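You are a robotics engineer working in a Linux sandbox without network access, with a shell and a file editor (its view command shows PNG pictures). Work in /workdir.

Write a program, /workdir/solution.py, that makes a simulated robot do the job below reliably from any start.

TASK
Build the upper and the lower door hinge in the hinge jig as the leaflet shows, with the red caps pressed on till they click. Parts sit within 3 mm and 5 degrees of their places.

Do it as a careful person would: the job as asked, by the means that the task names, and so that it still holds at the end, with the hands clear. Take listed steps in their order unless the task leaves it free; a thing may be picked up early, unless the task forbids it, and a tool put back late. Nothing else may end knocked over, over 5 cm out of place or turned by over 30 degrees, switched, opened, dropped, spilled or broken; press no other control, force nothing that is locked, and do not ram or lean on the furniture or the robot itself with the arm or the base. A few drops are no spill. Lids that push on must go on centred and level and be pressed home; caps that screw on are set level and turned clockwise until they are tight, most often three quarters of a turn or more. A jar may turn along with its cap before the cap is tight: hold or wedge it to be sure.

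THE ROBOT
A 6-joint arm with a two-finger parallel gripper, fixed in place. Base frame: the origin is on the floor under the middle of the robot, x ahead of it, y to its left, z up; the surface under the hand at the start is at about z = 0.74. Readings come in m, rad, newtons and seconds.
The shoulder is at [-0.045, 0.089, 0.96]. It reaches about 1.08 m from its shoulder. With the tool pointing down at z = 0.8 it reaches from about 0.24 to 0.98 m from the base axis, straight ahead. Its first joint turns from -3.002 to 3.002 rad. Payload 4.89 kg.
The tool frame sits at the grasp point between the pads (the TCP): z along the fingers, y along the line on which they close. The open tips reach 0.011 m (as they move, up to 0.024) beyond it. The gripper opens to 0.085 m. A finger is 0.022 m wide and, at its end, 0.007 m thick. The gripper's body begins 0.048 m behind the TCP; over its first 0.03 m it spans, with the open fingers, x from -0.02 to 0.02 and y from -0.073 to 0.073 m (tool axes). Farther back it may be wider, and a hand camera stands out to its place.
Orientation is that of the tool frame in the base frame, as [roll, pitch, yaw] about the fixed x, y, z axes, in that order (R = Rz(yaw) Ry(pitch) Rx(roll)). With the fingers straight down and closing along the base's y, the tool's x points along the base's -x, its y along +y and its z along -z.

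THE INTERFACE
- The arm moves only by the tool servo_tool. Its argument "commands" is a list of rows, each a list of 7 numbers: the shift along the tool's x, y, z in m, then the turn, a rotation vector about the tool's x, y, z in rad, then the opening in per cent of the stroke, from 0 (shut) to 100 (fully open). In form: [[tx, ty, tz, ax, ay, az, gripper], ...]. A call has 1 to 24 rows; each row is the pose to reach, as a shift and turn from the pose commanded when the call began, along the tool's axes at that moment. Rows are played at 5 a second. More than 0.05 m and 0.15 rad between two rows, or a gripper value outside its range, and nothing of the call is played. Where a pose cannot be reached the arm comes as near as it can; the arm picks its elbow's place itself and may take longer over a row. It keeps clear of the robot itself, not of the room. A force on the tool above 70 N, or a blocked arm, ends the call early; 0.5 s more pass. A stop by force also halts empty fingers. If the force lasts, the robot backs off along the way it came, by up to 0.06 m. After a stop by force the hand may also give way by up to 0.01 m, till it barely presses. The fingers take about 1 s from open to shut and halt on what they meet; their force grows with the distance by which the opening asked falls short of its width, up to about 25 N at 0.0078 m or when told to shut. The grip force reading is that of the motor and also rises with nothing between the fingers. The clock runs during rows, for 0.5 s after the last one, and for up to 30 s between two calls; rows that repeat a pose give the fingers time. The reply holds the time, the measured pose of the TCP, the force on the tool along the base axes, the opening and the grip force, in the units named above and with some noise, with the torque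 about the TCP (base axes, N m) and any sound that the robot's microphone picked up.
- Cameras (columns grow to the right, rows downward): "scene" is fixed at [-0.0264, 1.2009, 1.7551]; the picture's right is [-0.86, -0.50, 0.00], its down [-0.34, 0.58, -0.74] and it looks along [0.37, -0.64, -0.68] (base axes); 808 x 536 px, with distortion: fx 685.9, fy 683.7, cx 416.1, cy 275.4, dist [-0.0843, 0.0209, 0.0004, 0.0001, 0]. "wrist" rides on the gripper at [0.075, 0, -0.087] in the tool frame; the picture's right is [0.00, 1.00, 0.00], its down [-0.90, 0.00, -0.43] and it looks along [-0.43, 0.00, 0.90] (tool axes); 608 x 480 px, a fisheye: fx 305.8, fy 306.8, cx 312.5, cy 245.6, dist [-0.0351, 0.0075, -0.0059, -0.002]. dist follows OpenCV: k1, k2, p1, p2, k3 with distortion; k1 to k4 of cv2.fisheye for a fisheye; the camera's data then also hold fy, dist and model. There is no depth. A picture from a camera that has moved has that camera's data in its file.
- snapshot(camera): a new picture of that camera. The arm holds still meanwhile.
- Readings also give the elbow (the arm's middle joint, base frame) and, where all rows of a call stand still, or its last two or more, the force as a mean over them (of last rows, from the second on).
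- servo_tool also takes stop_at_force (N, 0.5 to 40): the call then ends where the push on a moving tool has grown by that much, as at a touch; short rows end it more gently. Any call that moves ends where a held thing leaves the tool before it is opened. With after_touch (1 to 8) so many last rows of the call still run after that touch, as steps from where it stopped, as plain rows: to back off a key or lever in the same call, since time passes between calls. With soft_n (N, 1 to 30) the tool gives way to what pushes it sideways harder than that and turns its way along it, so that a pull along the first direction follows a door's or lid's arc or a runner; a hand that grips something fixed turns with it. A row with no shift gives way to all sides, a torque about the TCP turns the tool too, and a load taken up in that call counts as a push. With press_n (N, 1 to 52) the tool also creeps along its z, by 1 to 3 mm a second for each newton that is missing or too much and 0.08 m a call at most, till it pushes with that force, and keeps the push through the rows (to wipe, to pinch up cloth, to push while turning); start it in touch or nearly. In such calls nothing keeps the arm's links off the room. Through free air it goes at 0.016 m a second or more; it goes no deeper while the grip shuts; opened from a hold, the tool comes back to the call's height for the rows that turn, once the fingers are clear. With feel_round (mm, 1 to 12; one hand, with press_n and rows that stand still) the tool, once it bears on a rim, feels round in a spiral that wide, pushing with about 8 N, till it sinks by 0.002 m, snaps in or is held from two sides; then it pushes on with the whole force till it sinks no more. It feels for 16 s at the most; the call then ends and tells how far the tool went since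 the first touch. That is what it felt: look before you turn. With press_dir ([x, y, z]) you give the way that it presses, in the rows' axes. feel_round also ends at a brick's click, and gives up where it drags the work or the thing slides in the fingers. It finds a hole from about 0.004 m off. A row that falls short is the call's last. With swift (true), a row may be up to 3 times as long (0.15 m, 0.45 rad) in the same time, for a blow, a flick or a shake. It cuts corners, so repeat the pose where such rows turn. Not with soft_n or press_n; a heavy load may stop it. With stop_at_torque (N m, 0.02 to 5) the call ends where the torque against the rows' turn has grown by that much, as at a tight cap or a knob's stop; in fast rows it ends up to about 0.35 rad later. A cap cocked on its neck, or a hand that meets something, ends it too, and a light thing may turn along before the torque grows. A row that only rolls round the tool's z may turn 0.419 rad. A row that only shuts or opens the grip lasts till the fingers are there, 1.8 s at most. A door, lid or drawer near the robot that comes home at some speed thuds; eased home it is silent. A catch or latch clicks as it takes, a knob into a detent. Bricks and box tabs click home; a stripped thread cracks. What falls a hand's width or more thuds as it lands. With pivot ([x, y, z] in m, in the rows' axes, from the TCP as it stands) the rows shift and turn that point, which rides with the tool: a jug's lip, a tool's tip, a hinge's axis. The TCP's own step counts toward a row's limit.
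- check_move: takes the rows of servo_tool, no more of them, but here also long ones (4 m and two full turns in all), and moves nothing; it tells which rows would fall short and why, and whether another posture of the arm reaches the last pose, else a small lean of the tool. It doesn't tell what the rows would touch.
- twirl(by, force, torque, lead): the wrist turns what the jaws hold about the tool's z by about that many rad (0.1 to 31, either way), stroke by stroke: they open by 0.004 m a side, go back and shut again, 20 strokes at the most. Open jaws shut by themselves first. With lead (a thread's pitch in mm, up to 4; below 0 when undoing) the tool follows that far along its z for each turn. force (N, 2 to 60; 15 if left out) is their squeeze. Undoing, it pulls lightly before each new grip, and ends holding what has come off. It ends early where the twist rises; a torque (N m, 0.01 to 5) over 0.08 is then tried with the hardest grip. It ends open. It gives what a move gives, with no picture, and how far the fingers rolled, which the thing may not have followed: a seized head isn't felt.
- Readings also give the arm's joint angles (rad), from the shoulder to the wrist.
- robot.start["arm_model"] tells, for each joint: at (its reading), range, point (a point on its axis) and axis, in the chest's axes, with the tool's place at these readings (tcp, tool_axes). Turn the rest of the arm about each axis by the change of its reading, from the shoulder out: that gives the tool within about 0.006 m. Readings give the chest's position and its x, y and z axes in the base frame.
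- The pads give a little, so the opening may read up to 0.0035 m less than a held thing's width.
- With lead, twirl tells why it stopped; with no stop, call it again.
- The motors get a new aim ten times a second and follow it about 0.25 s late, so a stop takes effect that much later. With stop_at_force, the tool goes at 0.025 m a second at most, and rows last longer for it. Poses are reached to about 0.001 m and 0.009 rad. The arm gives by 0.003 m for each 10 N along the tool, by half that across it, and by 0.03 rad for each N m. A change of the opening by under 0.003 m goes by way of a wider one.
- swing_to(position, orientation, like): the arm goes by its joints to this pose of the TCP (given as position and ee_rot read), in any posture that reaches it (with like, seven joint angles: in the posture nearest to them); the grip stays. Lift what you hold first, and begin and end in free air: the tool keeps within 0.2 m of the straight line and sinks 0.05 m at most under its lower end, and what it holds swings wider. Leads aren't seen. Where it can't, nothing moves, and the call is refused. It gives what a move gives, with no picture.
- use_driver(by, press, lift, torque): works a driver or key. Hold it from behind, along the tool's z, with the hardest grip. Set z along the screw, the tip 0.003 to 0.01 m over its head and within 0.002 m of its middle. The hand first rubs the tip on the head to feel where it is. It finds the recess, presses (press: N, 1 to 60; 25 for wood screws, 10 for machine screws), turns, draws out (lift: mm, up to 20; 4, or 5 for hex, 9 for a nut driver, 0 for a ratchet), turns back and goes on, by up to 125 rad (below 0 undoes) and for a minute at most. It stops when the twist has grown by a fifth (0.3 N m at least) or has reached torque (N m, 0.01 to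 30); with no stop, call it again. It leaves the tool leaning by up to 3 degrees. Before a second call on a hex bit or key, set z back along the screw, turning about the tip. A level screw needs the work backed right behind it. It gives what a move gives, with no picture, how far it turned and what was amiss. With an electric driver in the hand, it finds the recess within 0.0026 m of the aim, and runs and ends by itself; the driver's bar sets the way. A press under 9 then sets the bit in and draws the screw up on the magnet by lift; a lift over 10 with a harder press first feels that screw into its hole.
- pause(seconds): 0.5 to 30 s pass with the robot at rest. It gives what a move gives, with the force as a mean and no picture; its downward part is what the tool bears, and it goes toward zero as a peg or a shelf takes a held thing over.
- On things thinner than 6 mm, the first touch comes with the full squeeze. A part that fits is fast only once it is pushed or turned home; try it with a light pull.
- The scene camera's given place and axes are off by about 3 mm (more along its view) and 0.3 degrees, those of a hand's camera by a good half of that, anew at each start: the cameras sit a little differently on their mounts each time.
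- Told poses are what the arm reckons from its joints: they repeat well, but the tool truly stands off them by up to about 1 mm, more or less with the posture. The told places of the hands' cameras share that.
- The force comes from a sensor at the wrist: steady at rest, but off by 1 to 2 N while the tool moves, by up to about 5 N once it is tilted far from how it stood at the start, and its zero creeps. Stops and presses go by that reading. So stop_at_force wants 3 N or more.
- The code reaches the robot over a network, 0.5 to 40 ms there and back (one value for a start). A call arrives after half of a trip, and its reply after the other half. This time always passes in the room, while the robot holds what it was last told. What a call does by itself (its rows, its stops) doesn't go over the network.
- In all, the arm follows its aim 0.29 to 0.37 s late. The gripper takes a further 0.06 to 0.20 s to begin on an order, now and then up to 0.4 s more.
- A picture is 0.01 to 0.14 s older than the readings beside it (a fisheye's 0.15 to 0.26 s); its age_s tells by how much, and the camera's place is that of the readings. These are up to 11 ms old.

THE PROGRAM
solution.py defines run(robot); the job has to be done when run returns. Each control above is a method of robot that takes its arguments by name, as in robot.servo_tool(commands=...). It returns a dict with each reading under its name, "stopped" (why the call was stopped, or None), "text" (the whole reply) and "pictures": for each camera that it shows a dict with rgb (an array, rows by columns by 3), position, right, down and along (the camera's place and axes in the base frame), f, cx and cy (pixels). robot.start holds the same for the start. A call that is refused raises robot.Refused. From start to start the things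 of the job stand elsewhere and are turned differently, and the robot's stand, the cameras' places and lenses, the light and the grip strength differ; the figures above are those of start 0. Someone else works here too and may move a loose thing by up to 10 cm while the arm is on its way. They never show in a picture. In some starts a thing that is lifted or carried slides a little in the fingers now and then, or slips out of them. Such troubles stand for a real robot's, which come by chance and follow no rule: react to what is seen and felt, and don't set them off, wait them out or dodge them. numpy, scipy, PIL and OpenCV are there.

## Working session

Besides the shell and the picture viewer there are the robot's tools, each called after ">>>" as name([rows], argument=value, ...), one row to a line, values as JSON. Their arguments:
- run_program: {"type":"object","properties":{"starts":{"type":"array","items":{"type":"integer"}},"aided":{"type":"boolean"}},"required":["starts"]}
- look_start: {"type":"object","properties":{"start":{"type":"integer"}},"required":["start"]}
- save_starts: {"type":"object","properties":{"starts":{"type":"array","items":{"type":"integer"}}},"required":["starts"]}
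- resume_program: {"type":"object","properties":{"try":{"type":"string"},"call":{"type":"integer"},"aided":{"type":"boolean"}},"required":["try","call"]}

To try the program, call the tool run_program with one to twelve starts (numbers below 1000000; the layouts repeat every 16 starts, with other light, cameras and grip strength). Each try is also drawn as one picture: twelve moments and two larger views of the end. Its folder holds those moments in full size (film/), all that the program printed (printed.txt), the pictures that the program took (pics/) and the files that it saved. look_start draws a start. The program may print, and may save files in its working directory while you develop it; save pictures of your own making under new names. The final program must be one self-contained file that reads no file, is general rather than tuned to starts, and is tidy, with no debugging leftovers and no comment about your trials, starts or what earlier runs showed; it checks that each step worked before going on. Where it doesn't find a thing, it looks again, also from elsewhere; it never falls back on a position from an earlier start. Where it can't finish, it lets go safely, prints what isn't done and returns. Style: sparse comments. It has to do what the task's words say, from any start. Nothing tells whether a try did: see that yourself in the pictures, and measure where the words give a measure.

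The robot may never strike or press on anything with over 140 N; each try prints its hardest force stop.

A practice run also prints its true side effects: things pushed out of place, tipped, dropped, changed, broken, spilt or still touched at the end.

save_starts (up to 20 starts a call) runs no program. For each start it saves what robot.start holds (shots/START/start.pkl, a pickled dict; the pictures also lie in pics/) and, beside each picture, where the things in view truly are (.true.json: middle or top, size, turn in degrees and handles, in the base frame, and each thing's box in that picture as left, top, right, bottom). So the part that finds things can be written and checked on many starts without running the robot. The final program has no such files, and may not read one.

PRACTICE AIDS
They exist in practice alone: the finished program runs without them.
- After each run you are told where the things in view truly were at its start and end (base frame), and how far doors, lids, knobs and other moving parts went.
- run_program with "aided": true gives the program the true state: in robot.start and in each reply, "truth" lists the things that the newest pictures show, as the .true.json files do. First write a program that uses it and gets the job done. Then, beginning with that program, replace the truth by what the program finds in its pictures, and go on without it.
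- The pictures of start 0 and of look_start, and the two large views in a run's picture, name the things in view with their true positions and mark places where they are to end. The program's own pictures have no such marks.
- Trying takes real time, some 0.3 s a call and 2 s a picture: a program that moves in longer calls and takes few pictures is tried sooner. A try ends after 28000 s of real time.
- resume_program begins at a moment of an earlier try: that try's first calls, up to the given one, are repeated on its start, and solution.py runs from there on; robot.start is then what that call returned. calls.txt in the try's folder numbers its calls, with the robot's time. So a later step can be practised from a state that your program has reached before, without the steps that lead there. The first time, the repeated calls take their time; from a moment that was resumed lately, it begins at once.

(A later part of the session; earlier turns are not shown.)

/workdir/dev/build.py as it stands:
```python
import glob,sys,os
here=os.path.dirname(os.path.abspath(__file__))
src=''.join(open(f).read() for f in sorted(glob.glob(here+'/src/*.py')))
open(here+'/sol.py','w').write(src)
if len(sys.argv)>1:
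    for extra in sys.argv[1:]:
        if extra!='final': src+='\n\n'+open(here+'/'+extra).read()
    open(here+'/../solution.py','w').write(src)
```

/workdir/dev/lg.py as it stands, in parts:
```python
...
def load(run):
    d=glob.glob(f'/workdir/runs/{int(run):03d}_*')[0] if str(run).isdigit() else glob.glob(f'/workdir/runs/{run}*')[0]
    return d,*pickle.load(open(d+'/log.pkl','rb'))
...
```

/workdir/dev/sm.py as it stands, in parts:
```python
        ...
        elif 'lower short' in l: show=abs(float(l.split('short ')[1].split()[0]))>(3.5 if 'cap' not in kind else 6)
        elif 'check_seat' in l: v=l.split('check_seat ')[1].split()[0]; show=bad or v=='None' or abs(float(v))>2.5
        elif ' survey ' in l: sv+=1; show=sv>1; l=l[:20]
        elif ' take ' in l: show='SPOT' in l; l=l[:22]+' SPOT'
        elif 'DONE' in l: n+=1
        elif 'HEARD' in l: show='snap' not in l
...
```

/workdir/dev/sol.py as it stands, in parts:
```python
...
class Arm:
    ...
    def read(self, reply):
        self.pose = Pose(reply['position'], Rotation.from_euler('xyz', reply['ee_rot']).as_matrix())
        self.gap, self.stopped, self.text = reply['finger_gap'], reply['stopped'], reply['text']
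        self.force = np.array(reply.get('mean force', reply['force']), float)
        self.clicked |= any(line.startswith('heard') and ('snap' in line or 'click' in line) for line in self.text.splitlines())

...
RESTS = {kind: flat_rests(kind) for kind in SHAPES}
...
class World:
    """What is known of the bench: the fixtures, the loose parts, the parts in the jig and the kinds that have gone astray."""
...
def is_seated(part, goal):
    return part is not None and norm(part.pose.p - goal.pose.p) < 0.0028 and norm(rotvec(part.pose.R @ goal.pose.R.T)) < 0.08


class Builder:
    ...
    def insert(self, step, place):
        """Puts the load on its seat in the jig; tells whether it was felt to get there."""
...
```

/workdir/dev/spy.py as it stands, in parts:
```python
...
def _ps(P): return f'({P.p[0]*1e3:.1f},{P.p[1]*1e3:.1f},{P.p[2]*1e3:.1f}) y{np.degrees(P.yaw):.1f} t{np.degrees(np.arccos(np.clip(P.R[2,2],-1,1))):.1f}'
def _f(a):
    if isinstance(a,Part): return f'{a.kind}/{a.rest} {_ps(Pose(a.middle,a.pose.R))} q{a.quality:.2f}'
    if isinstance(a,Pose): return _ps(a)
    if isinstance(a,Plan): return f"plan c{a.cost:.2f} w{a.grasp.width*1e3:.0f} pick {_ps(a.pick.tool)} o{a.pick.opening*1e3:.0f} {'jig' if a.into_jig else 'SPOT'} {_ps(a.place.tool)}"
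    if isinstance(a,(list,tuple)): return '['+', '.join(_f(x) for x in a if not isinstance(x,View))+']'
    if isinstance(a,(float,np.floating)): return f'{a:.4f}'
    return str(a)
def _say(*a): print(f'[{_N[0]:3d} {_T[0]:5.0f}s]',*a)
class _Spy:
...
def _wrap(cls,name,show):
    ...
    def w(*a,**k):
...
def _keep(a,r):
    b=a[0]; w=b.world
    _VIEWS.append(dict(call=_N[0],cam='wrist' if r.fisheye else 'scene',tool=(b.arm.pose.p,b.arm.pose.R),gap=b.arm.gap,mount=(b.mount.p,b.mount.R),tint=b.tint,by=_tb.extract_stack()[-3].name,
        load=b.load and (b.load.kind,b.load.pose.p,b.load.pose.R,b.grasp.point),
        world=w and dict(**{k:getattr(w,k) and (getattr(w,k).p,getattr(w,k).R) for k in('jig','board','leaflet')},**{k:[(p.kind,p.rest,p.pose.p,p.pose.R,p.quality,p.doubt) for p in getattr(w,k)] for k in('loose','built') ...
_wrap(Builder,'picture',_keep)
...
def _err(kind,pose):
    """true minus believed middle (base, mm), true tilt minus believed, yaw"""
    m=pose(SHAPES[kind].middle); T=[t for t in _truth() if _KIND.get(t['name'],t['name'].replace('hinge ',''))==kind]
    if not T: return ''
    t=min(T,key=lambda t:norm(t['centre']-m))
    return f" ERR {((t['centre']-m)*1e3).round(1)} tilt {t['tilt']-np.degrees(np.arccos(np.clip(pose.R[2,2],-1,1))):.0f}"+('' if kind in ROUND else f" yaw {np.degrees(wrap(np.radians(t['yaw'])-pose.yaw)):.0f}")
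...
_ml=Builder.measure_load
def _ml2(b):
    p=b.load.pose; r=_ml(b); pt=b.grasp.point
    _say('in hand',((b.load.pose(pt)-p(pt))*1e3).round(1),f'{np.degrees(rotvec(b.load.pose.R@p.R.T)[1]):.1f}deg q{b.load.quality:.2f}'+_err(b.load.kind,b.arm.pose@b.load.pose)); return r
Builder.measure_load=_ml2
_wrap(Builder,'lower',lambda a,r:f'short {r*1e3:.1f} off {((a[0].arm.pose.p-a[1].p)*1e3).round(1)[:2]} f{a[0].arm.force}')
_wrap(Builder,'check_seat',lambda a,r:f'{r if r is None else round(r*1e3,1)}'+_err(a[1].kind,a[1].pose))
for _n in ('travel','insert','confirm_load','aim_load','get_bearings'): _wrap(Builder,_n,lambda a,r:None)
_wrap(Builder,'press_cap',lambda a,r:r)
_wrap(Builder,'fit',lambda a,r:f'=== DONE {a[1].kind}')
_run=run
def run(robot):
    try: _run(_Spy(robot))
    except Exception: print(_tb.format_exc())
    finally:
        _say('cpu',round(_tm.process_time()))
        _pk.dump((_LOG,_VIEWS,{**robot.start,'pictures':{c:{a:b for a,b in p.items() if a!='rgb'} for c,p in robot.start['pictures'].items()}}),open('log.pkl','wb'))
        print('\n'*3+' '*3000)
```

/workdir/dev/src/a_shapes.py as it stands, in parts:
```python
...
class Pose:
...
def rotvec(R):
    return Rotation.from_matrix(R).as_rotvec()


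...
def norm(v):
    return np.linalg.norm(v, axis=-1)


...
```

```bash
cd /workdir && cat dev/src/g_plan.py dev/lg.py dev/t1.py
```

```text
# ---------------------------------------------------------------- keeping clear

CARRY_HEIGHT = 0.105
MOST_LEAN = np.radians(61)
DETOURS = ((0, 0), (0, 0.06), (0.04, 0), (0.04, 0.08), (0.04, 0.16), (0.1, 0.08), (0.1, 0.25), (0.2, 0.1))
CAMERA_PARTS = (Box(52, 102, -24, 24, -125, -70), Box(30, 95, -16, 16, -150, -110), Box(-68, -30, -22, 22, -160, -100))


@functools.lru_cache(None)
def hand_cloud(millimetres):
    """Balls (tool frame) that outline the hand at an opening: x, y, z and radius."""
    points = [bar_points(link, 4 if link[3] == 11 else 8 if link[3] < 20 else 13) for link in hand_links(millimetres * MM)]
    points += [edge[0] for box in CAMERA_PARTS for edge in box.edges(8 * MM)] + [box.hull for box in CAMERA_PARTS]
    points = np.vstack(points)
    wrist = [(0, 0, z, 0.045) for z in np.arange(-0.15, -0.29, -0.03)]
    return np.vstack([np.column_stack([points, np.zeros(len(points))]), wrist])


def body_cloud(tool, opening, load=None):
    """The balls of hand, arm and load (base frame); None where the arm does not reach."""
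    joints = skeleton(tool)
    if joints is None:
        return None
    hand = hand_cloud(round(opening / MM))
    if load is not None:
        points = load.pose(load.shape.points[::5])
        hand = np.vstack([hand, np.column_stack([points, np.zeros(len(points))])])
    links = np.vstack([np.linspace(a, b, n) for a, b, n in zip(joints, joints[1:], (10, 4, 4))])
    return np.vstack([np.column_stack([tool(hand[:, :3]), hand[:, 3]]), np.column_stack([links, np.full(len(links), 0.065)])])


def clearance(cloud, things, beyond=0.03):
    """The least distance between the balls and the things, or beyond if that is less."""
    for shape, pose in things:
        local = (cloud[:, :3] - pose.p) @ pose.R
        near = np.maximum(shape.low - local, local - shape.high).max(1) - cloud[:, 3] < beyond
        if near.any():
            beyond = min(beyond, (shape.distance(local[near]) - cloud[near, 3]).min())
    return beyond


def shy_things(world, without=None):
    """What the hand should give room. It may come close to the firm things."""
    things = [(ROOM, world.jig)] + [(part.shape, part.pose) for part in world.loose if part is not without]
    if world.board is not None:
        things += [(PEGS, world.board)]
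    if world.leaflet is not None:
        things += [(LEAFLET_BULK, world.leaflet @ LEAFLET_SLOPE)]
    return things


def room_for(world, tool, opening, load=None, enough=0.012):
    """How far hand, arm and load keep from everything; below 0 also where the arm does not reach."""
    cloud = body_cloud(tool, opening, load)
    if cloud is None:
        return -1
    return min((cloud[:, 2] - cloud[:, 3]).min() - world.bench, clearance(cloud, world.firm_things() + shy_things(world), enough))


def route(world, start, end, opening, load=None):
    """Poses that lead up, over and down to the end by the first way that keeps well clear, else by the least tight one."""
    def lifted(pose, extra):
        cloud = body_cloud(pose, opening, load)
        lowest = pose.p[2] - 0.08 if cloud is None else (cloud[:, 2] - cloud[:, 3]).min()
        return pose.raised(max(0, world.bench + CARRY_HEIGHT + sag + extra - lowest))

    sag = 0 if load is None or load.kind in ROUND else 0.03
    if norm(end.p - start.p) < 0.16 and all(room_for(world, pose, opening, load) > 0.006 for pose in spaced(start, end, 0.02, 0.1, True)[:-1]):
        return spaced(start, end, 0.04, 0.135, True)
    best, least = None, np.inf
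    for aside, (extra, pull) in itertools.product((0, 0.12, -0.12), DETOURS):
        corners = [lifted(start, extra), lifted(end, extra)]
        if pull or aside:
            a, b = (posture(corner) + (aside, 0, 0, 0, 0, 0) for corner in corners)
            a[1] = b[1] = max(min(a[1], b[1]) - pull, 0.38)
            corners[1:1] = pose_at(a), pose_at(b)
        over = [pose for a, b in zip(corners, corners[1:]) for pose in spaced(a, b, 0.045, 0.135, True)]
        tightness = 0 if skeleton(over[-1]) is not None else np.inf
        for pose in over[:-1]:
            if tightness < least:
                room = room_for(world, pose, opening, load)
                tightness += ramp(room, 0.012, 0.002) if room > MM else np.inf
        if tightness < least:
            up = spaced(start, corners[0], 0.04, 0.135, False) + corners[:1] if corners[0].p[2] > start.p[2] + MM else []
            down = corners[-1:] + spaced(corners[-1], end, 0.04, 0.135, False) if corners[-1].p[2] > end.p[2] + MM else []
            best, least = up + over + down, tightness
        if not least:
            break
    return best


def viewpoint(world, target, offset, yaw):
    """A free tool pose, turned as nearly as may be to the yaw, that has the target at an offset in its frame."""
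    outward = np.cross((target - BASE_AXIS) * (1, 1, 0), Z)
    options = itertools.product((0, 0.25, 0.5, 0.75), np.radians(np.arange(-180, 180, 20)), (0, 0.05, 0.1))
    for lean, swing, back in sorted(options, key=lambda option: 3 * option[0] + abs(option[1]) / 2 + 10 * option[2]):
        R = turn(outward / norm(outward) * lean) @ looking_down(yaw + swing)
        tool = Pose(target - R @ (np.array(offset) + Z * back), R)
        if room_for(world, tool, STROKE, enough=0.02) >= 0.02:
            return tool
    return None


# ---------------------------------------------------------------- grasps

def holds(kind):
    """Where pads can bear: closing direction, width, the ends of the line they bear on, and a cost (mm, part frame)."""
    if kind == 'pin':
        return [(Y, 10, Z * z, Z * (z + 22), (48 - z) / 60) for z in (48, 36, 24, 12)]
    if kind in ROUND:
        return {'bush': [(Y, 14, Z * 5.5, Z * 16, 0), (Y, 24, Z * 0, Z * 4, 0)], 'washer': [(Y, 26, Z * 0, Z * 4, 0)],
                'cap': [(Y, 22, Z * 2.5, Z * 13, 0)]}[kind]
    _, arm, plate = SHAPES[kind].solids
    half, length, height = round(plate.hi[0] / MM), (plate.lo[1] + plate.hi[1]) / 2 / MM, round(plate.hi[2] / MM)
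    at, behind = Y * length, Y * (length + 4)
    return ([(X, 2 * half, behind + Z * 18, behind + Z * height, 0), (X, 2 * half, at + Z * 2, at + Z * 24, 0.3),
             (Y, 8, at + Z * (arm.hi[2] / MM + 4), at + Z * height, 0.7), (Z, height, at + (-11, 0, height / 2), at + (11, 0, height / 2), 0.5)]
            + [(Y, 8, at + (x, 0, 8), at + (x, 0, height - 8), 0.9) for x in (4 - half, half - 4)])


class Grasp:
    """How the tool stands in the part's frame while it holds the part at a point."""

    def __init__(self, tool, width, point, cost):
        self.tool, self.width, self.point, self.cost = tool, width, point, cost


def pad_place(shape, R, width, line, floors):
    """Where the TCP lets the pads cover most of a line without meeting the part's other faces or a floor."""
    tip = tip_reach(width)
    middle = line.mean(0)
    places = middle - lattice((0, -4, 4, -7, 7), [0], tip / MM - np.arange(-2, 13, 0.5)) @ R.T
    face = np.vstack([lattice(np.linspace(-11, 11, 7), [side * (width / MM / 2 + 0.7)], tip / MM - np.array([0, 3, 7, 12, 20, 30]))
                      for side in (-1, 1)])
    corners = lattice([-11, 11], np.array([-1, 1]) * (width / MM / 2 + 6.7), [tip / MM]) @ R.T
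    for up, level in floors:
        places = places[places @ up + (corners @ up).min() > level + 0.9 * MM]
    places = places[shape.distance(places[:, None] + face @ R.T).min(1, initial=1) > 0.55 * MM]
    if not len(places):
        return None, 0
    inside = (line - places[:, None]) @ R
    covered = ((abs(inside[..., 0]) < 9 * MM) & (inside[..., 2] < tip)).mean(1) * norm(line[-1] - line[0])
    best = np.argmax(covered - 0.1 * abs((middle - places) @ R[:, 0]) + 0.01 * (places @ R[:, 2]))
    return places[best], covered[best]


@functools.lru_cache(None)
def grasps(kind, rest, next_rest, ledge, hollow=0):
    """The grasps, cheapest first, that take a part from one way of resting, over a hollow, to another, beside a ledge."""
    shape, found = SHAPES[kind], []
    floors = [(pose.R[2], height - pose.p[2]) for pose, height in ((lie(kind, rest), -hollow), (lie(kind, next_rest), ledge))]
    for (closing, width, a, b, cost), sign in itertools.product(holds(kind), (1, -1)):
        if max(abs(closing @ up) for up, _ in floors) > (0.4 if rest in RESTS[kind] else 0.62) or sign < 0 and Part(kind, rest, ORIGIN).spins:
            continue
        down = np.cross(closing, np.cross(closing, floors[0][0]))
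        for lean in np.radians(np.arange(-60, 61, 7.5)):
            ahead = turn(closing * lean) @ down / norm(down)
            leans = np.arccos(np.clip([-ahead @ up for up, _ in floors], -1, 1))
            if leans.max() > MOST_LEAN:
                continue
            R = np.column_stack([np.cross(sign * closing, ahead), sign * closing, ahead])
            line = np.linspace(a, b, 21) * MM
            place, covered = pad_place(shape, R, width * MM, line, floors)
            if covered > 2.4 * MM:
                weak = 1 - min(covered, 0.01) / 0.01
                found.append(Grasp(Pose(place, R), width * MM, line.mean(0), cost + 0.7 * weak + leans.sum() * (0.3 + leans.max()) + 0.2 * bool(lean)))
    return sorted(found, key=lambda grasp: grasp.cost)


def headroom(part, grasp, tool):
    """How far the tool has to rise from a grasp for its fingertips to be over the part."""
    tips = tool(lattice([-11, 11], [0], [tip_reach(grasp.width) / MM]))[:, 2].min()
    return max(part.pose(part.shape.hull)[:, 2].max() - tips, 0)


class Stance:
    """A tool pose for a grasp, with the opening of the fingers while they come or go."""

    def __init__(self, part, tool, opening, cost):
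        self.part, self.tool, self.opening, self.cost = part, tool, opening, cost


def in_reach(tool):
    return skeleton(tool) is not None and skeleton(tool.raised(CARRY_HEIGHT + 0.02)) is not None


def best_stance(world, choices, grasp, price=None, without=None, bound=np.inf):
    """Among some poses of a part, each with its cost, the one at which the grasp is cheapest and has most room."""
    def cost_of(part):
        tool = part.pose @ grasp.tool
        failures = sum(norm(tool.p - old.p) < 0.012 and norm(rotvec(tool.R @ old.R.T)) < 0.3 for old in world.shunned)
        return choices[part] + failures + (price(tool) if price else 0)

    firm, shy, best = world.firm_things(), shy_things(world, without), None
    for cost, part in sorted(((cost_of(part), part) for part in choices), key=lambda option: option[0]):
        tool = part.pose @ grasp.tool
        if cost >= bound:
            break
        for spare, tight in ((0.014, 0), (0.009, 0.15), (0.005, 0.5)) if in_reach(tool) else ():
            opening = grasp.width + spare
            clouds = [body_cloud(tool, grasp.width + MM), body_cloud(tool, opening)]
            swept = np.vstack(clouds + [clouds[1] + (0, 0, h, 0) for h in (0.01, 0.022, 0.04, 0.07)])
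            if (swept[:, 2] - swept[:, 3]).min() < world.bench + 0.5 * MM:
                continue
            room = clearance(swept, shy, 0.012)
            total = cost + tight + ramp(room, 0.012, 0.002) ** 2
            if room > 1.5 * MM and total < bound and clearance(swept, firm + [(part.shape, part.pose)], 0.002) > 0.3 * MM:
                best, bound = Stance(part, tool, opening, total), total
                if room >= 0.012:
                    break
    return best


def turns_of(part, always=False):
    """The part at each turn about the vertical that makes no difference to it, at no cost."""
    angles = np.radians(np.arange(0, 360, 15)) if part.spins or always else [0]
    return {part.at(part.pose.turned(Z * angle, part.middle)): 0 for angle in angles}


def tipped(targets, rest):
    """Set-downs that are over a quarter turn from a way of resting, tipped back a little: the part drops the rest of the way."""
    tips = {}
    for part, cost in targets.items():
        start, end = (-lie(part.kind, way).R[2] for way in (rest, part.rest))
        angle = np.arccos(np.clip(start @ end, -1, 1))
        if 1.72 < angle < 2.1:
            short = angle - (1.25 if (part.kind, part.rest) == ('bush', UPRIGHT) else 1.62)
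            back = turn(np.cross(end, start) / norm(np.cross(end, start)) * short)
            part = Part(part.kind, tuple(back @ end), part.pose @ Pose(R=back.T)).set_on(part.bottom)
        tips[part] = cost
    return tips


class Plan:
    def __init__(self, grasp, pick, place, into_jig):
        self.grasp, self.pick, self.place, self.into_jig = grasp, pick, place, into_jig
        self.cost = grasp.cost + pick.cost + place.cost


def plan_move(world, part, targets, ledge, into_jig, bound):
    """The cheapest way to take a part to one of some target poses."""
    front, best, picks = looking_down(world.front), None, turns_of(part)
    hollow = 0.004 * (part.bottom > world.floor(part.middle) + 0.005)
    for grasp in grasps(part.kind, part.rest, next(iter(targets)).rest, ledge, hollow):
        if grasp.cost + min(targets.values()) >= bound:
            break
        if not best_stance(world, picks, grasp, without=part, bound=bound - grasp.cost):
            continue
        place = best_stance(world, targets, grasp, lambda tool: 0.1 * norm(rotvec(tool.R @ front.T)), part, bound - grasp.cost)
        pick = place and best_stance(world, picks, grasp, lambda tool: 0.06 * abs(posture(tool) - posture(place.tool))[5],
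                                     part, bound - grasp.cost - place.cost)
        if pick:
            best = Plan(grasp, pick, place, into_jig)
            bound = best.cost
    return best


def free_spot(world):
    """A place on the bench, in easy reach, with as much room round it as there is."""
    spots = world.jig(lattice(np.arange(-400, 450, 25), np.arange(-260, 100, 25), [0]))
    others = [world.jig(JIG.points[::20])] + [other.middle[None] for other in world.loose]
    others += [] if world.board is None else [world.board(BOARD.points)]
    room = norm(spots[:, None, :2] - np.vstack(others)[:, :2]).min(1)
    x, y, _ = spots[np.argmax(np.minimum(room, 0.14) - 0.3 * np.maximum(abs(norm((spots - BASE_AXIS)[:, :2]) - 0.56) - 0.08, 0)
                              - 0.02 * norm(spots - world.jig.p))]
    return Pose((x, y, world.bench))


def set_downs(world, goal, ledge):
    """For one, two and three further moves: the ways to lay a part on a free spot, with the cost from there to its goal."""
    spot, onward = free_spot(world), [turns_of(goal)]
    lies = {rest: list(turns_of(laid(goal.kind, rest, spot), True)) for rest in RESTS[goal.kind] if rest != ON_RIM}
    for moves in range(3):
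        costs = {rest: {} for rest in lies}
        for rest, targets in itertools.product(lies, onward):
            targets = tipped(targets, rest) if moves else targets
            for grasp in grasps(goal.kind, rest, next(iter(targets)).rest, 0 if moves else ledge):
                if len(costs[rest]) > 15 and grasp.cost + min(targets.values()) + 0.7 > np.median(list(costs[rest].values())):
                    break
                reached = [in_reach(part.pose @ grasp.tool) for part in lies[rest]]
                easy = list(itertools.compress(lies[rest], np.roll(reached, 1) & reached & np.roll(reached, -1)))
                pick = easy and best_stance(world, dict.fromkeys(easy[::6], 0), grasp)
                place = pick and best_stance(world, targets, grasp)
                for part in easy if place else ():
                    costs[rest][part] = min(costs[rest].get(part, np.inf), Plan(grasp, pick, place, False).cost + 0.7)
        onward = [targets for targets in costs.values() if targets]
        yield onward


def plan_transfer(world, part, goal, ledge):
    """The next move of a part: into the jig, or, where that is awkward, to a free spot to take it anew."""
    best = None if part.leans else plan_move(world, part, turns_of(goal), ledge, True, np.inf)
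    if best and best.cost < 1.2:
        return best
    others = copy.copy(world)
    others.loose = [other for other in world.loose if other is not part]
    for ways in set_downs(others, goal, ledge):
        for targets in sorted(ways, key=lambda targets: min(targets.values())):
            best = plan_move(world, part, tipped(targets, part.rest), 0, False, best.cost if best else np.inf) or best
        if best:
            break
    return best
"""lg.py RUN a b : calls with force, gap, truth of things near the tool"""
from t1 import *
import sys,glob
def load(run):
    d=glob.glob(f'/workdir/runs/{int(run):03d}_*')[0] if str(run).isdigit() else glob.glob(f'/workdir/runs/{run}*')[0]
    return d,*pickle.load(open(d+'/log.pkl','rb'))
def restore(d,st,log):
    import json
    from PIL import Image
    pic=dict(log[st['call']-1][2]['pictures'][st['cam']])
    files=sorted((f for f in glob.glob(d+'/pics/*.png') if '/000_' not in f),key=lambda f:int(f.split('/')[-1].split('_')[0]))
    pic['rgb']=np.array(Image.open(files[sum(n=='snapshot' for n,_,_ in log[:st['call']-1])]))
    v=View(pic,Pose(*st['tool']),st['gap'],Pose(*st['mount']),st['tint']) if st['cam']=='wrist' else View(pic)
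    v.rgb=pic['rgb']; w=None
    if st['world']:
        W=st['world']; w=World(Pose(*W['jig'])); w.board=W['board'] and Pose(*W['board']); w.leaflet=W['leaflet'] and Pose(*W['leaflet'])
        for k in('loose','built'): setattr(w,k,[Part(a,RESTS[a][b] if isinstance(b,int) else b,Pose(p,R),q,di) for a,b,p,R,q,di in W[k]])
    return v,w
if __name__=='__main__':
    d,log,views,start=load(sys.argv[1]); a,b=int(sys.argv[2]),int(sys.argv[3]); near=float(sys.argv[4]) if len(sys.argv)>4 else .08
    by={v['call']:v['by'] for v in views}; p=np.zeros(3)
    for i in range(a,b+1):
        n,k,r=log[i-1]
        if n=='snapshot':
            print(i,'snap',by.get(i),'|','; '.join(f"{t['name'].replace('hinge ','')} {np.round(np.array(t['centre'])*1e3).astype(int)} y{t['yaw']:.0f} t{t['tilt']:.0f}" for t in r.get('truth',[]) if 'centre' in t and norm(np.array(t['centre'][:2])-p[:2])<near))
        else:
            p=np.array(r['position'])
            print(i,f"t{r['t']:.0f} rows{len(k.get('commands',[]))}",{a:b for a,b in k.items() if a not in('commands','press_dir')} or '',(p*1e3).round(1),np.degrees(r['ee_rot']).round(1),'f',r['force'],f"gap {r['finger_gap']*1e3:.1f}",(r['stopped'] or '')[:50],r.get('heard',''))
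from sol import *
import pickle
def tool_of(r): return Pose(r['position'],Rotation.from_euler('xyz',r['ee_rot']).as_matrix())
def save(n,im): cv2.imwrite('/workdir/tmp/'+n,np.ascontiguousarray(im[...,::-1]))
if __name__=='__main__':
    log,_=pickle.load(open('../runs/003_start0/log.pkl','rb'))
    M=MOUNT@Pose(np.array([1.72,2.39,-1.9])*MM)
    out=[]
    for i in (3,41,43,46):
        v=View(log[i][2]['pictures']['wrist'],tool_of(log[i][1]),log[i][1]['finger_gap'],M)
        im=((v.rgb/255.)**.6*255).astype(np.uint8); e=grow(~v.open,1)&v.open; im[e]=(255,0,255); out.append(im[::-1,::-1])
    rows=[np.hstack(out[:3])]
    for s,c in ((8,'wrist'),(12,'scene')):
        d=pickle.load(open(f'../shots/{s}/start.pkl','rb')); v=View(d['pictures'][c],tool_of(d) if c=='wrist' else None)
        def cm(a,lo,hi): return cv2.applyColorMap((ramp(a,lo,hi)*255).astype(np.uint8),cv2.COLORMAP_TURBO)[...,::-1]
        rows.append(np.hstack([x[-480:,100:708] if c=='scene' else x[::-1,::-1] for x in (cm(v.red,-.2,.8),cm(v.blue,-1.2,.6),cm(v.light,-1.2,.8))]))
    save('a.png',np.vstack(rows))
def overlay(v,items,crop=None,sc=3,flip=True):
    """items: (shape,pose,colour)"""
    uvs=[]
    for sh,po,col in items:
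        P,T,rim=sh.contour(po.inv()(v.pose.p)); uvs.append(v.project(po(P)))
    if crop is None: x=y=0; w,h=v.size
    else:
        c=(uvs[0].min(0)+uvs[0].max(0))/2; x,y,w,h=int(c[0]-crop),int(c[1]-crop),2*crop,2*crop
    im=cv2.warpAffine(v.rgb,np.array([[sc,0,(-x+.5)*sc-.5],[0,sc,(-y+.5)*sc-.5]],float),(int(w*sc),int(h*sc)),flags=cv2.INTER_CUBIC)
    im=((im/255.)**.75*255).astype(np.uint8)
    for uv,(_,_,col) in zip(uvs,items):
        q=((uv-[x,y]+.5)*sc-.5).round().astype(int); q=q[(q>=0).all(1)&(q<im.shape[1::-1]).all(1)]
        im[q[:,1],q[:,0]]=col
    return np.ascontiguousarray(im[::-1,::-1] if flip and v.fisheye else im)
def label(im,t,at=(3,14)): cv2.putText(im,t,at,0,.45,(255,255,0),1,cv2.LINE_AA); return im
def sheet(ims,n):
    h=max(i.shape[0] for i in ims); w=max(i.shape[1] for i in ims)
    ims=[np.pad(i,((0,h-i.shape[0]),(0,w-i.shape[1]),(0,0))) for i in ims]; ims=ims+[ims[0]*0]*(-len(ims)%n)
    return np.vstack([np.hstack(ims[i:i+n]) for i in range(0,len(ims),n)])
def ps(P): return f'({P.p[0]*1e3:.1f},{P.p[1]*1e3:.1f},{P.p[2]*1e3:.1f}) yaw {np.degrees(P.yaw):.1f} tilt {np.degrees(np.arccos(np.clip(P.R[2,2],-1,1))):.1f}'
def nm(p): return f"{p.kind}/{'L' if p.leans else RESTS[p.kind].index(p.rest)}"
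def goals(jig): return [(s.name,s.goal,s.ledge) for s in steps_for(jig)]
STEPS=LEAFLET_STEPS
```

```bash
cd /workdir/dev && python - <<'E'
s=open('spy.py').read()
s=s.replace("def _f(a):\n    if isinstance(a,Part): return f'{a.kind}/{a.rest} ","def _rn(p): return 'L' if p.leans else RESTS[p.kind].index(p.rest)\ndef _f(a):\n    if isinstance(a,Part): return f'{a.kind}/{_rn(a)} ")
s=s.replace("""f"{p.kind.replace(' ','')[:7]}/{p.rest}\"""","""f"{p.kind.replace(' ','')[:7]}/{_rn(p)}\"""")
s=s.replace("world=w and dict(**{k","world=w and dict(astray=set(w.astray),**{k")
s=s.replace("""_wrap(Builder,'check_seat',lambda a,r:f'{r if r is None else round(r*1e3,1)}'+_err(a[1].kind,a[1].pose))""",
"""_wrap(None,'find_in_jig',lambda a,r:f'{a[2].name.replace(" of the "," ")[:-6]}: '+('None' if r is None else f'{((r.pose.p-a[2].goal.pose.p)*1e3).round(1)} {"seated" if is_seated(r,a[2].goal) else "OFF"}')+_err(a[2].goal.kind,a[2].goal.pose))""")
s=s.replace("""_wrap(Builder,'fit',lambda a,r:f'=== DONE {a[1].kind}')""",
"""_wrap(Builder,'work_on',lambda a,r:f'=== DONE {a[1].name}' if a[1].goal in a[0].world.built else 'NOT YET')
_wrap(Builder,'recover',lambda a,r:f'=== DONE {a[1].name}' if a[1].goal in a[0].world.built else 'RECOVERED')
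_wrap(Builder,'inspect',lambda a,r:f'perched {bool(a[1].perched)}')
_wrap(Builder,'make_room',lambda a,r:'')
_wrap(Builder,'look_round',lambda a,r:' '.join(_f(p) for p in a[0].world.loose if norm((p.middle-a[1])[:2])<.2 and (p.fallen or p.kind in a[0].world.astray)))
_wrap(None,'plan_transfer',lambda a,r:None if r else 'NO PLAN')""")
s=s.replace("""_say('cpu',round(_tm.process_time()))""","""_say('cpu',round(_tm.process_time()),'rss',__import__('resource').getrusage(0).ru_maxrss//1024)""")
s=s.replace("""def _ml2(b):
    p=b.load.pose; r=_ml(b); pt=b.grasp.point
    _say('in hand',((b.load.pose(pt)-p(pt))*1e3).round(1),f'{np.degrees(rotvec(b.load.pose.R@p.R.T)[1]):.1f}deg q{b.load.quality:.2f}'""","""def _ml2(b):
    p=b.load.pose; r=_ml(b); pt=b.grasp.point
    _say('in hand',((b.load.pose(pt)-p(pt))*1e3).round(1),f'{np.degrees(rotvec(b.load.pose.R@p.R.T)[1]):.1f}deg q{b.load.quality:.2f}'""")
open('spy.py','w').write(s)
s=open('sm.py').read()
s=s.replace("""elif 'check_seat' in l: v=l.split('check_seat ')[1].split()[0]; show=bad or v=='None' or abs(float(v))>2.5""","""elif 'find_in_jig' in l: show=bad or 'seated' not in l""")
s=s.replace("elif 'DONE' in l: n+=1","elif 'DONE' in l: n+=1; show='recover' in l")
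open('sm.py','w').write(s)
s=open('lg.py').read()
s=s.replace("w=World(Pose(*W['jig']));","w=World(Pose(*W['jig'])); w.astray=W.get('astray',set());")
open('lg.py','w').write(s)
E
python build.py spy.py && python -c "import sys; sys.path.insert(0,'..'); import solution" && grep -n "_truth()" spy.py | head -3; free -m; du -sh ../runs; df -h /workdir | tail -1
```

```text
46:def _truth(): return [t for n,k,r in _LOG[::-1] if n=='snapshot' for t in [r.get('truth',[])]][0]
50:    m=pose(SHAPES[kind].middle); T=[t for t in _truth() if _KIND.get(t['name'],t['name'].replace('hinge ',''))==kind]
               total        used        free      shared  buff/cache   available
Mem:            3984         360        3346          13         499        3624
Swap:              0           0           0
866M	../runs
/dev/vda        252G  2.3G   79G   3% /
```

>>> run_program(starts=[48,51,55,56,57,58,59,62], aided=true)

```text
start 48: the program ran to its end; ended at 1324 s after 648 calls; force stops 0; side effects: hinge cap short on the floor; picture: runs/009_start48/film.png
truly, at the start (base frame, m): hinge pin middle [0.499, 0.728, 0.777], turned -43.0 degrees; short hinge bracket middle [0.581, -0.184, 0.76], turned 66.0 degrees; short hinge leaf middle [0.447, 0.091, 0.758], turned -147.0 degrees; flanged bush middle [0.4, 0.445, 0.748], turned 130.0 degrees; flanged bush middle [0.575, 0.523, 0.758], turned -92.0 degrees; nylon washer middle [0.643, 0.625, 0.761], turned -92.0 degrees; hinge pin middle [0.355, 0.508, 0.777], turned -76.0 degrees; long hinge bracket middle [0.645, -0.048, 0.76], turned -31.0 degrees; long hinge leaf middle [0.347, -0.055, 0.758], turned 30.0 degrees; flanged bush middle [0.482, 0.608, 0.748], turned 30.0 degrees; flanged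 bush middle [0.573, 0.471, 0.758], turned -92.0 degrees; nylon washer middle [0.641, 0.573, 0.761], turned -92.0 degrees; red locking cap middle [0.37, 0.357, 0.748], turned -172.0 degrees; red locking cap middle [0.483, 0.406, 0.748], turned -97.0 degrees
truly, at the end (base frame, m): hinge pin middle [0.58, 0.205, 0.791], turned -79.0 degrees; short hinge bracket middle [0.595, 0.34, 0.78], turned -91.0 degrees; short hinge leaf middle [0.58, 0.325, 0.802], turned -180.0 degrees; flanged bush middle [0.58, 0.205, 0.806], turned -120.0 degrees; nylon washer middle [0.656, 0.47, 0.752], turned -99.0 degrees; long hinge bracket middle [0.605, 0.205, 0.78], turned -90.0 degrees; long hinge leaf middle [0.579, 0.18, 0.802], turned 180.0 degrees; flanged bush middle [0.58, 0.34, 0.806], turned -106.0 degrees; nylon washer middle [0.58, 0.34, 0.816], turned -106.0 degrees; red locking cap middle [-0.732, 0.546, 0.008], turned -159.0 degrees; red locking cap middle [0.58, 0.34, 0.827], turned -113.0 degrees; peg board middle [0.64, 0.547, 0.753], turned -92.0 degrees

start 51: the program ran to its end; ended at 454 s after 242 calls; force stops 0; side effects: none; picture: runs/009_start51/film.png
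truly, at the start (base frame, m): hinge pin middle [0.5, 0.38, 0.777], turned -154.0 degrees; short hinge bracket middle [0.618, -0.089, 0.76], turned -97.0 degrees; short hinge leaf middle [0.476, 0.15, 0.758], turned -164.0 degrees; flanged bush middle [0.501, 0.241, 0.748], turned -35.0 degrees; flanged bush middle [0.617, 0.426, 0.758], turned -85.0 degrees; nylon washer middle [0.673, 0.535, 0.761], turned -85.0 degrees; hinge pin middle [0.736, 0.305, 0.748], turned 9.0 degrees; long hinge bracket middle [0.722, -0.183, 0.76], turned -15.0 degrees; long hinge leaf middle [0.49, -0.122, 0.758], turned 57.0 degrees; flanged bush middle [0.552, 0.073, 0.748], turned 76.0 degrees; flanged bush middle [0.621, 0.375, 0.758], turned -85.0 degrees; nylon washer middle [0.677, 0.483, 0.761], turned -85.0 degrees; red locking cap middle [0.953, 0.378, 0.748], turned 94.0 degrees; red locking cap middle [0.773, 0.21, 0.748], turned -157.0 degrees
truly, at the end (base frame, m): short hinge bracket middle [0.645, 0.24, 0.78], turned -90.0 degrees; short hinge leaf middle [0.63, 0.225, 0.802], turned -180.0 degrees; nylon washer middle [0.63, 0.105, 0.816], turned -120.0 degrees; long hinge bracket middle [0.655, 0.105, 0.78], turned -90.0 degrees; long hinge leaf middle [0.63, 0.08, 0.802], turned 180.0 degrees; nylon washer middle [0.63, 0.24, 0.816], turned -106.0 degrees; red locking cap middle [0.63, 0.105, 0.827], turned 108.0 degrees; red locking cap middle [0.63, 0.24, 0.827], turned -157.0 degrees; leaflet middle [0.927, 0.093, 0.873], turned -82.0 degrees; peg board middle [0.679, 0.457, 0.753], turned -85.0 degrees

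start 55: the program ran to its end; ended at 455 s after 248 calls; force stops 0; side effects: none; picture: runs/009_start55/film.png
truly, at the start (base frame, m): hinge pin middle [0.706, 0.501, 0.787], turned 47.0 degrees; short hinge bracket middle [0.374, -0.114, 0.76], turned 99.0 degrees; short hinge leaf middle [0.363, 0.066, 0.758], turned -89.0 degrees; flanged bush middle [0.426, 0.307, 0.748], turned -75.0 degrees; flanged bush middle [0.555, 0.409, 0.758], turned -90.0 degrees; nylon washer middle [0.62, 0.513, 0.761], turned -90.0 degrees; hinge pin middle [0.738, 0.087, 0.777], turned 67.0 degrees; long hinge bracket middle [0.57, -0.183, 0.76], turned 117.0 degrees; long hinge leaf middle [0.525, -0.283, 0.758], turned 72.0 degrees; flanged bush middle [0.753, 0.313, 0.748], turned 126.0 degrees; flanged bush middle [0.555, 0.357, 0.758], turned -90.0 degrees; nylon washer middle [0.62, 0.461, 0.761], turned -90.0 degrees; red locking cap middle [0.798, 0.559, 0.748], turned 51.0 degrees; red locking cap middle [0.451, 0.388, 0.748], turned -110.0 degrees
truly, at the end (base frame, m): short hinge bracket middle [0.595, 0.24, 0.78], turned -90.0 degrees; short hinge leaf middle [0.581, 0.225, 0.802], turned -180.0 degrees; flanged bush middle [0.58, 0.105, 0.806], turned -120.0 degrees; nylon washer middle [0.579, 0.105, 0.816], turned -120.0 degrees; long hinge bracket middle [0.605, 0.105, 0.78], turned -90.0 degrees; long hinge leaf middle [0.58, 0.08, 0.802], turned 180.0 degrees; nylon washer middle [0.58, 0.24, 0.816], turned -31.0 degrees; red locking cap middle [0.58, 0.105, 0.827], turned 20.0 degrees; red locking cap middle [0.58, 0.24, 0.827], turned -125.0 degrees; leaflet middle [0.902, 0.173, 0.873], turned -96.0 degrees; peg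 board middle [0.62, 0.435, 0.753], turned -90.0 degrees

start 56: the program ran to its end; ended at 1041 s after 389 calls; force stops 0; side effects: none; picture: runs/009_start56/film.png
truly, at the start (base frame, m): hinge pin middle [0.87, 0.143, 0.777], turned -175.0 degrees; short hinge bracket middle [0.871, -0.113, 0.76], turned -37.0 degrees; short hinge leaf middle [0.827, -0.226, 0.758], turned 176.0 degrees; flanged bush middle [0.757, 0.485, 0.748], turned -147.0 degrees; flanged bush middle [0.705, 0.309, 0.758], turned -90.0 degrees; nylon washer middle [0.77, 0.413, 0.761], turned -90.0 degrees; hinge pin middle [0.866, 0.245, 0.787], turned 16.0 degrees; long hinge bracket middle [0.808, -0.397, 0.76], turned -36.0 degrees; long hinge leaf middle [0.582, -0.388, 0.758], turned -24.0 degrees; flanged bush middle [0.559, 0.231, 0.748], turned 172.0 degrees; flanged bush middle [0.705, 0.257, 0.758], turned -90.0 degrees; nylon washer middle [0.77, 0.361, 0.761], turned -90.0 degrees; red locking cap middle [0.627, 0.235, 0.748], turned 99.0 degrees; red locking cap middle [0.609, 0.126, 0.748], turned 19.0 degrees; peg board middle [0.77, 0.335, 0.753], turned -90.0 degrees
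truly, at the end (base frame, m): short hinge bracket middle [0.745, 0.14, 0.78], turned -90.0 degrees; short hinge leaf middle [0.73, 0.125, 0.802], turned 180.0 degrees; nylon washer middle [0.731, 0.005, 0.816], turned -167.0 degrees; long hinge bracket middle [0.756, 0.005, 0.78], turned -90.0 degrees; long hinge leaf middle [0.73, -0.02, 0.802], turned 180.0 degrees; nylon washer middle [0.73, 0.14, 0.816], turned -137.0 degrees; red locking cap middle [0.73, 0.005, 0.827], turned 84.0 degrees; red locking cap middle [0.73, 0.14, 0.827], turned 19.0 degrees; leaflet middle [1.064, -0.011, 0.873], turned -90.0 degrees; peg board middle [0.77, 0.335, 0.753], turned -90.0 degrees

start 57: the program ran to its end; ended at 428 s after 251 calls; force stops 0; side effects: none; picture: runs/009_start57/film.png
truly, at the start (base frame, m): hinge pin middle [0.758, 0.015, 0.777], turned -68.0 degrees; short hinge bracket middle [0.712, -0.243, 0.76], turned 121.0 degrees; short hinge leaf middle [0.639, -0.154, 0.758], turned -66.0 degrees; flanged bush middle [0.762, 0.54, 0.748], turned 54.0 degrees; flanged bush middle [0.618, 0.34, 0.758], turned -86.0 degrees; nylon washer middle [0.676, 0.448, 0.761], turned -86.0 degrees; hinge pin middle [0.376, 0.351, 0.777], turned 37.0 degrees; long hinge bracket middle [0.875, -0.189, 0.76], turned 18.0 degrees; long hinge leaf middle [0.455, -0.303, 0.758], turned -46.0 degrees; flanged bush middle [0.533, 0.124, 0.748], turned -2.0 degrees; flanged bush middle [0.622, 0.288, 0.758], turned -86.0 degrees; nylon washer middle [0.68, 0.396, 0.761], turned -86.0 degrees; red locking cap middle [0.756, 0.1, 0.748], turned 63.0 degrees; red locking cap middle [0.392, 0.161, 0.748], turned 1.0 degrees
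truly, at the end (base frame, m): short hinge bracket middle [0.645, 0.19, 0.78], turned -91.0 degrees; short hinge leaf middle [0.63, 0.175, 0.802], turned 180.0 degrees; nylon washer middle [0.63, 0.055, 0.816], turned -120.0 degrees; long hinge bracket middle [0.655, 0.055, 0.78], turned -91.0 degrees; long hinge leaf middle [0.63, 0.03, 0.802], turned -180.0 degrees; nylon washer middle [0.63, 0.19, 0.816], turned -106.0 degrees; red locking cap middle [0.63, 0.19, 0.827], turned 78.0 degrees; red locking cap middle [0.63, 0.055, 0.827], turned -14.0 degrees; leaflet middle [0.935, 0.107, 0.873], turned -97.0 degrees; peg board middle [0.682, 0.37, 0.753], turned -86.0 degrees

start 58: the program ran to its end; ended at 425 s after 244 calls; force stops 0; side effects: none; picture: runs/009_start58/film.png
truly, at the start (base frame, m): hinge pin middle [0.761, 0.175, 0.777], turned -78.0 degrees; short hinge bracket middle [0.419, 0.166, 0.76], turned -30.0 degrees; short hinge leaf middle [0.538, -0.044, 0.758], turned 165.0 degrees; flanged bush middle [0.799, 0.49, 0.748], turned -168.0 degrees; flanged bush middle [0.548, 0.441, 0.758], turned -94.0 degrees; nylon washer middle [0.621, 0.54, 0.761], turned -94.0 degrees; hinge pin middle [0.752, 0.222, 0.777], turned -58.0 degrees; long hinge bracket middle [0.837, -0.117, 0.76], turned 32.0 degrees; long hinge leaf middle [0.438, 0.004, 0.758], turned -111.0 degrees; flanged bush middle [0.465, 0.599, 0.748], turned 1.0 degrees; flanged bush middle [0.544, 0.389, 0.758], turned -94.0 degrees; nylon washer middle [0.617, 0.488, 0.761], turned -94.0 degrees; red locking cap middle [0.451, 0.271, 0.748], turned -13.0 degrees; red locking cap middle [0.58, 0.628, 0.748], turned 16.0 degrees; peg board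 middle [0.615, 0.462, 0.753], turned -94.0 degrees
truly, at the end (base frame, m): short hinge bracket middle [0.595, 0.291, 0.78], turned -90.0 degrees; short hinge leaf middle [0.58, 0.275, 0.802], turned 180.0 degrees; nylon washer middle [0.58, 0.155, 0.816], turned -120.0 degrees; long hinge bracket middle [0.605, 0.155, 0.78], turned -90.0 degrees; long hinge leaf middle [0.58, 0.13, 0.802], turned 180.0 degrees; nylon washer middle [0.58, 0.291, 0.816], turned -120.0 degrees; red locking cap middle [0.58, 0.29, 0.827], turned -13.0 degrees; red locking cap middle [0.58, 0.155, 0.827], turned -29.0 degrees; peg board middle [0.615, 0.462, 0.753], turned -94.0 degrees; leaflet middle [0.911, 0.186, 0.873], turned -94.0 degrees

start 59: the program ran to its end; ended at 447 s after 244 calls; force stops 0; side effects: none; picture: runs/009_start59/film.png
truly, at the start (base frame, m): hinge pin middle [0.725, 0.251, 0.777], turned 28.0 degrees; short hinge bracket middle [0.736, -0.109, 0.76], turned 155.0 degrees; short hinge leaf middle [0.438, 0.204, 0.758], turned 27.0 degrees; flanged bush middle [0.464, 0.54, 0.748], turned 27.0 degrees; flanged bush middle [0.555, 0.459, 0.758], turned -90.0 degrees; nylon washer middle [0.62, 0.563, 0.761], turned -90.0 degrees; hinge pin middle [0.75, 0.171, 0.777], turned 167.0 degrees; long hinge bracket middle [0.635, -0.168, 0.76], turned 19.0 degrees; long hinge leaf middle [0.708, 0.04, 0.758], turned -45.0 degrees; flanged bush middle [0.578, 0.594, 0.758], turned -46.0 degrees; flanged bush middle [0.555, 0.407, 0.758], turned -90.0 degrees; nylon washer middle [0.62, 0.511, 0.761], turned -90.0 degrees; red locking cap middle [0.756, 0.426, 0.748], turned 26.0 degrees; red locking cap middle [0.466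, 0.312, 0.748], turned 39.0 degrees
truly, at the end (base frame, m): short hinge bracket middle [0.595, 0.29, 0.78], turned -90.0 degrees; short hinge leaf middle [0.58, 0.275, 0.802], turned 180.0 degrees; flanged bush middle [0.58, 0.29, 0.788], turned -3.0 degrees; flanged bush middle [0.58, 0.29, 0.806], turned -108.0 degrees; nylon washer middle [0.58, 0.29, 0.816], turned -136.0 degrees; long hinge bracket middle [0.605, 0.155, 0.78], turned -89.0 degrees; long hinge leaf middle [0.58, 0.13, 0.802], turned -180.0 degrees; flanged bush middle [0.58, 0.155, 0.806], turned -120.0 degrees; nylon washer middle [0.58, 0.155, 0.816], turned -120.0 degrees; red locking cap middle [0.58, 0.155, 0.827], turned 11.0 degrees; red locking cap middle [0.58, 0.29, 0.827], turned 38.0 degrees; leaflet middle [0.899, 0.269, 0.873], turned -88.0 degrees; peg board middle [0.62, 0.485, 0.753], turned -90.0 degrees

start 62: the program ran to its end; ended at 456 s after 247 calls; force stops 0; side effects: none; picture: runs/009_start62/film.png
truly, at the start (base frame, m): hinge pin middle [0.38, 0.204, 0.777], turned -137.0 degrees; short hinge bracket middle [0.704, 0.245, 0.76], turned -51.0 degrees; short hinge leaf middle [0.609, -0.087, 0.758], turned 85.0 degrees; flanged bush middle [0.389, 0.296, 0.748], turned 18.0 degrees; flanged bush middle [0.555, 0.459, 0.758], turned -90.0 degrees; nylon washer middle [0.62, 0.563, 0.761], turned -90.0 degrees; hinge pin middle [0.46, 0.297, 0.777], turned 168.0 degrees; long hinge bracket middle [0.473, 0.139, 0.76], turned 5.0 degrees; long hinge leaf middle [0.831, -0.125, 0.758], turned 13.0 degrees; flanged bush middle [0.381, 0.425, 0.748], turned -143.0 degrees; flanged bush middle [0.555, 0.407, 0.758], turned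 -90.0 degrees; nylon washer middle [0.62, 0.511, 0.761], turned -90.0 degrees; red locking cap middle [0.736, 0.318, 0.748], turned 140.0 degrees; red locking cap middle [0.417, 0.364, 0.748], turned -131.0 degrees
truly, at the end (base frame, m): short hinge bracket middle [0.595, 0.29, 0.78], turned -90.0 degrees; short hinge leaf middle [0.58, 0.275, 0.802], turned -180.0 degrees; nylon washer middle [0.58, 0.155, 0.816], turned -106.0 degrees; long hinge bracket middle [0.605, 0.155, 0.78], turned -89.0 degrees; long hinge leaf middle [0.58, 0.129, 0.802], turned -180.0 degrees; nylon washer middle [0.58, 0.29, 0.816], turned -90.0 degrees; red locking cap middle [0.58, 0.29, 0.827], turned 140.0 degrees; red locking cap middle [0.58, 0.155, 0.827], turned -161.0 degrees; leaflet middle [0.889, 0.267, 0.873], turned -85.0 degrees; peg board middle [0.62, 0.485, 0.753], turned -90.0 degrees
```

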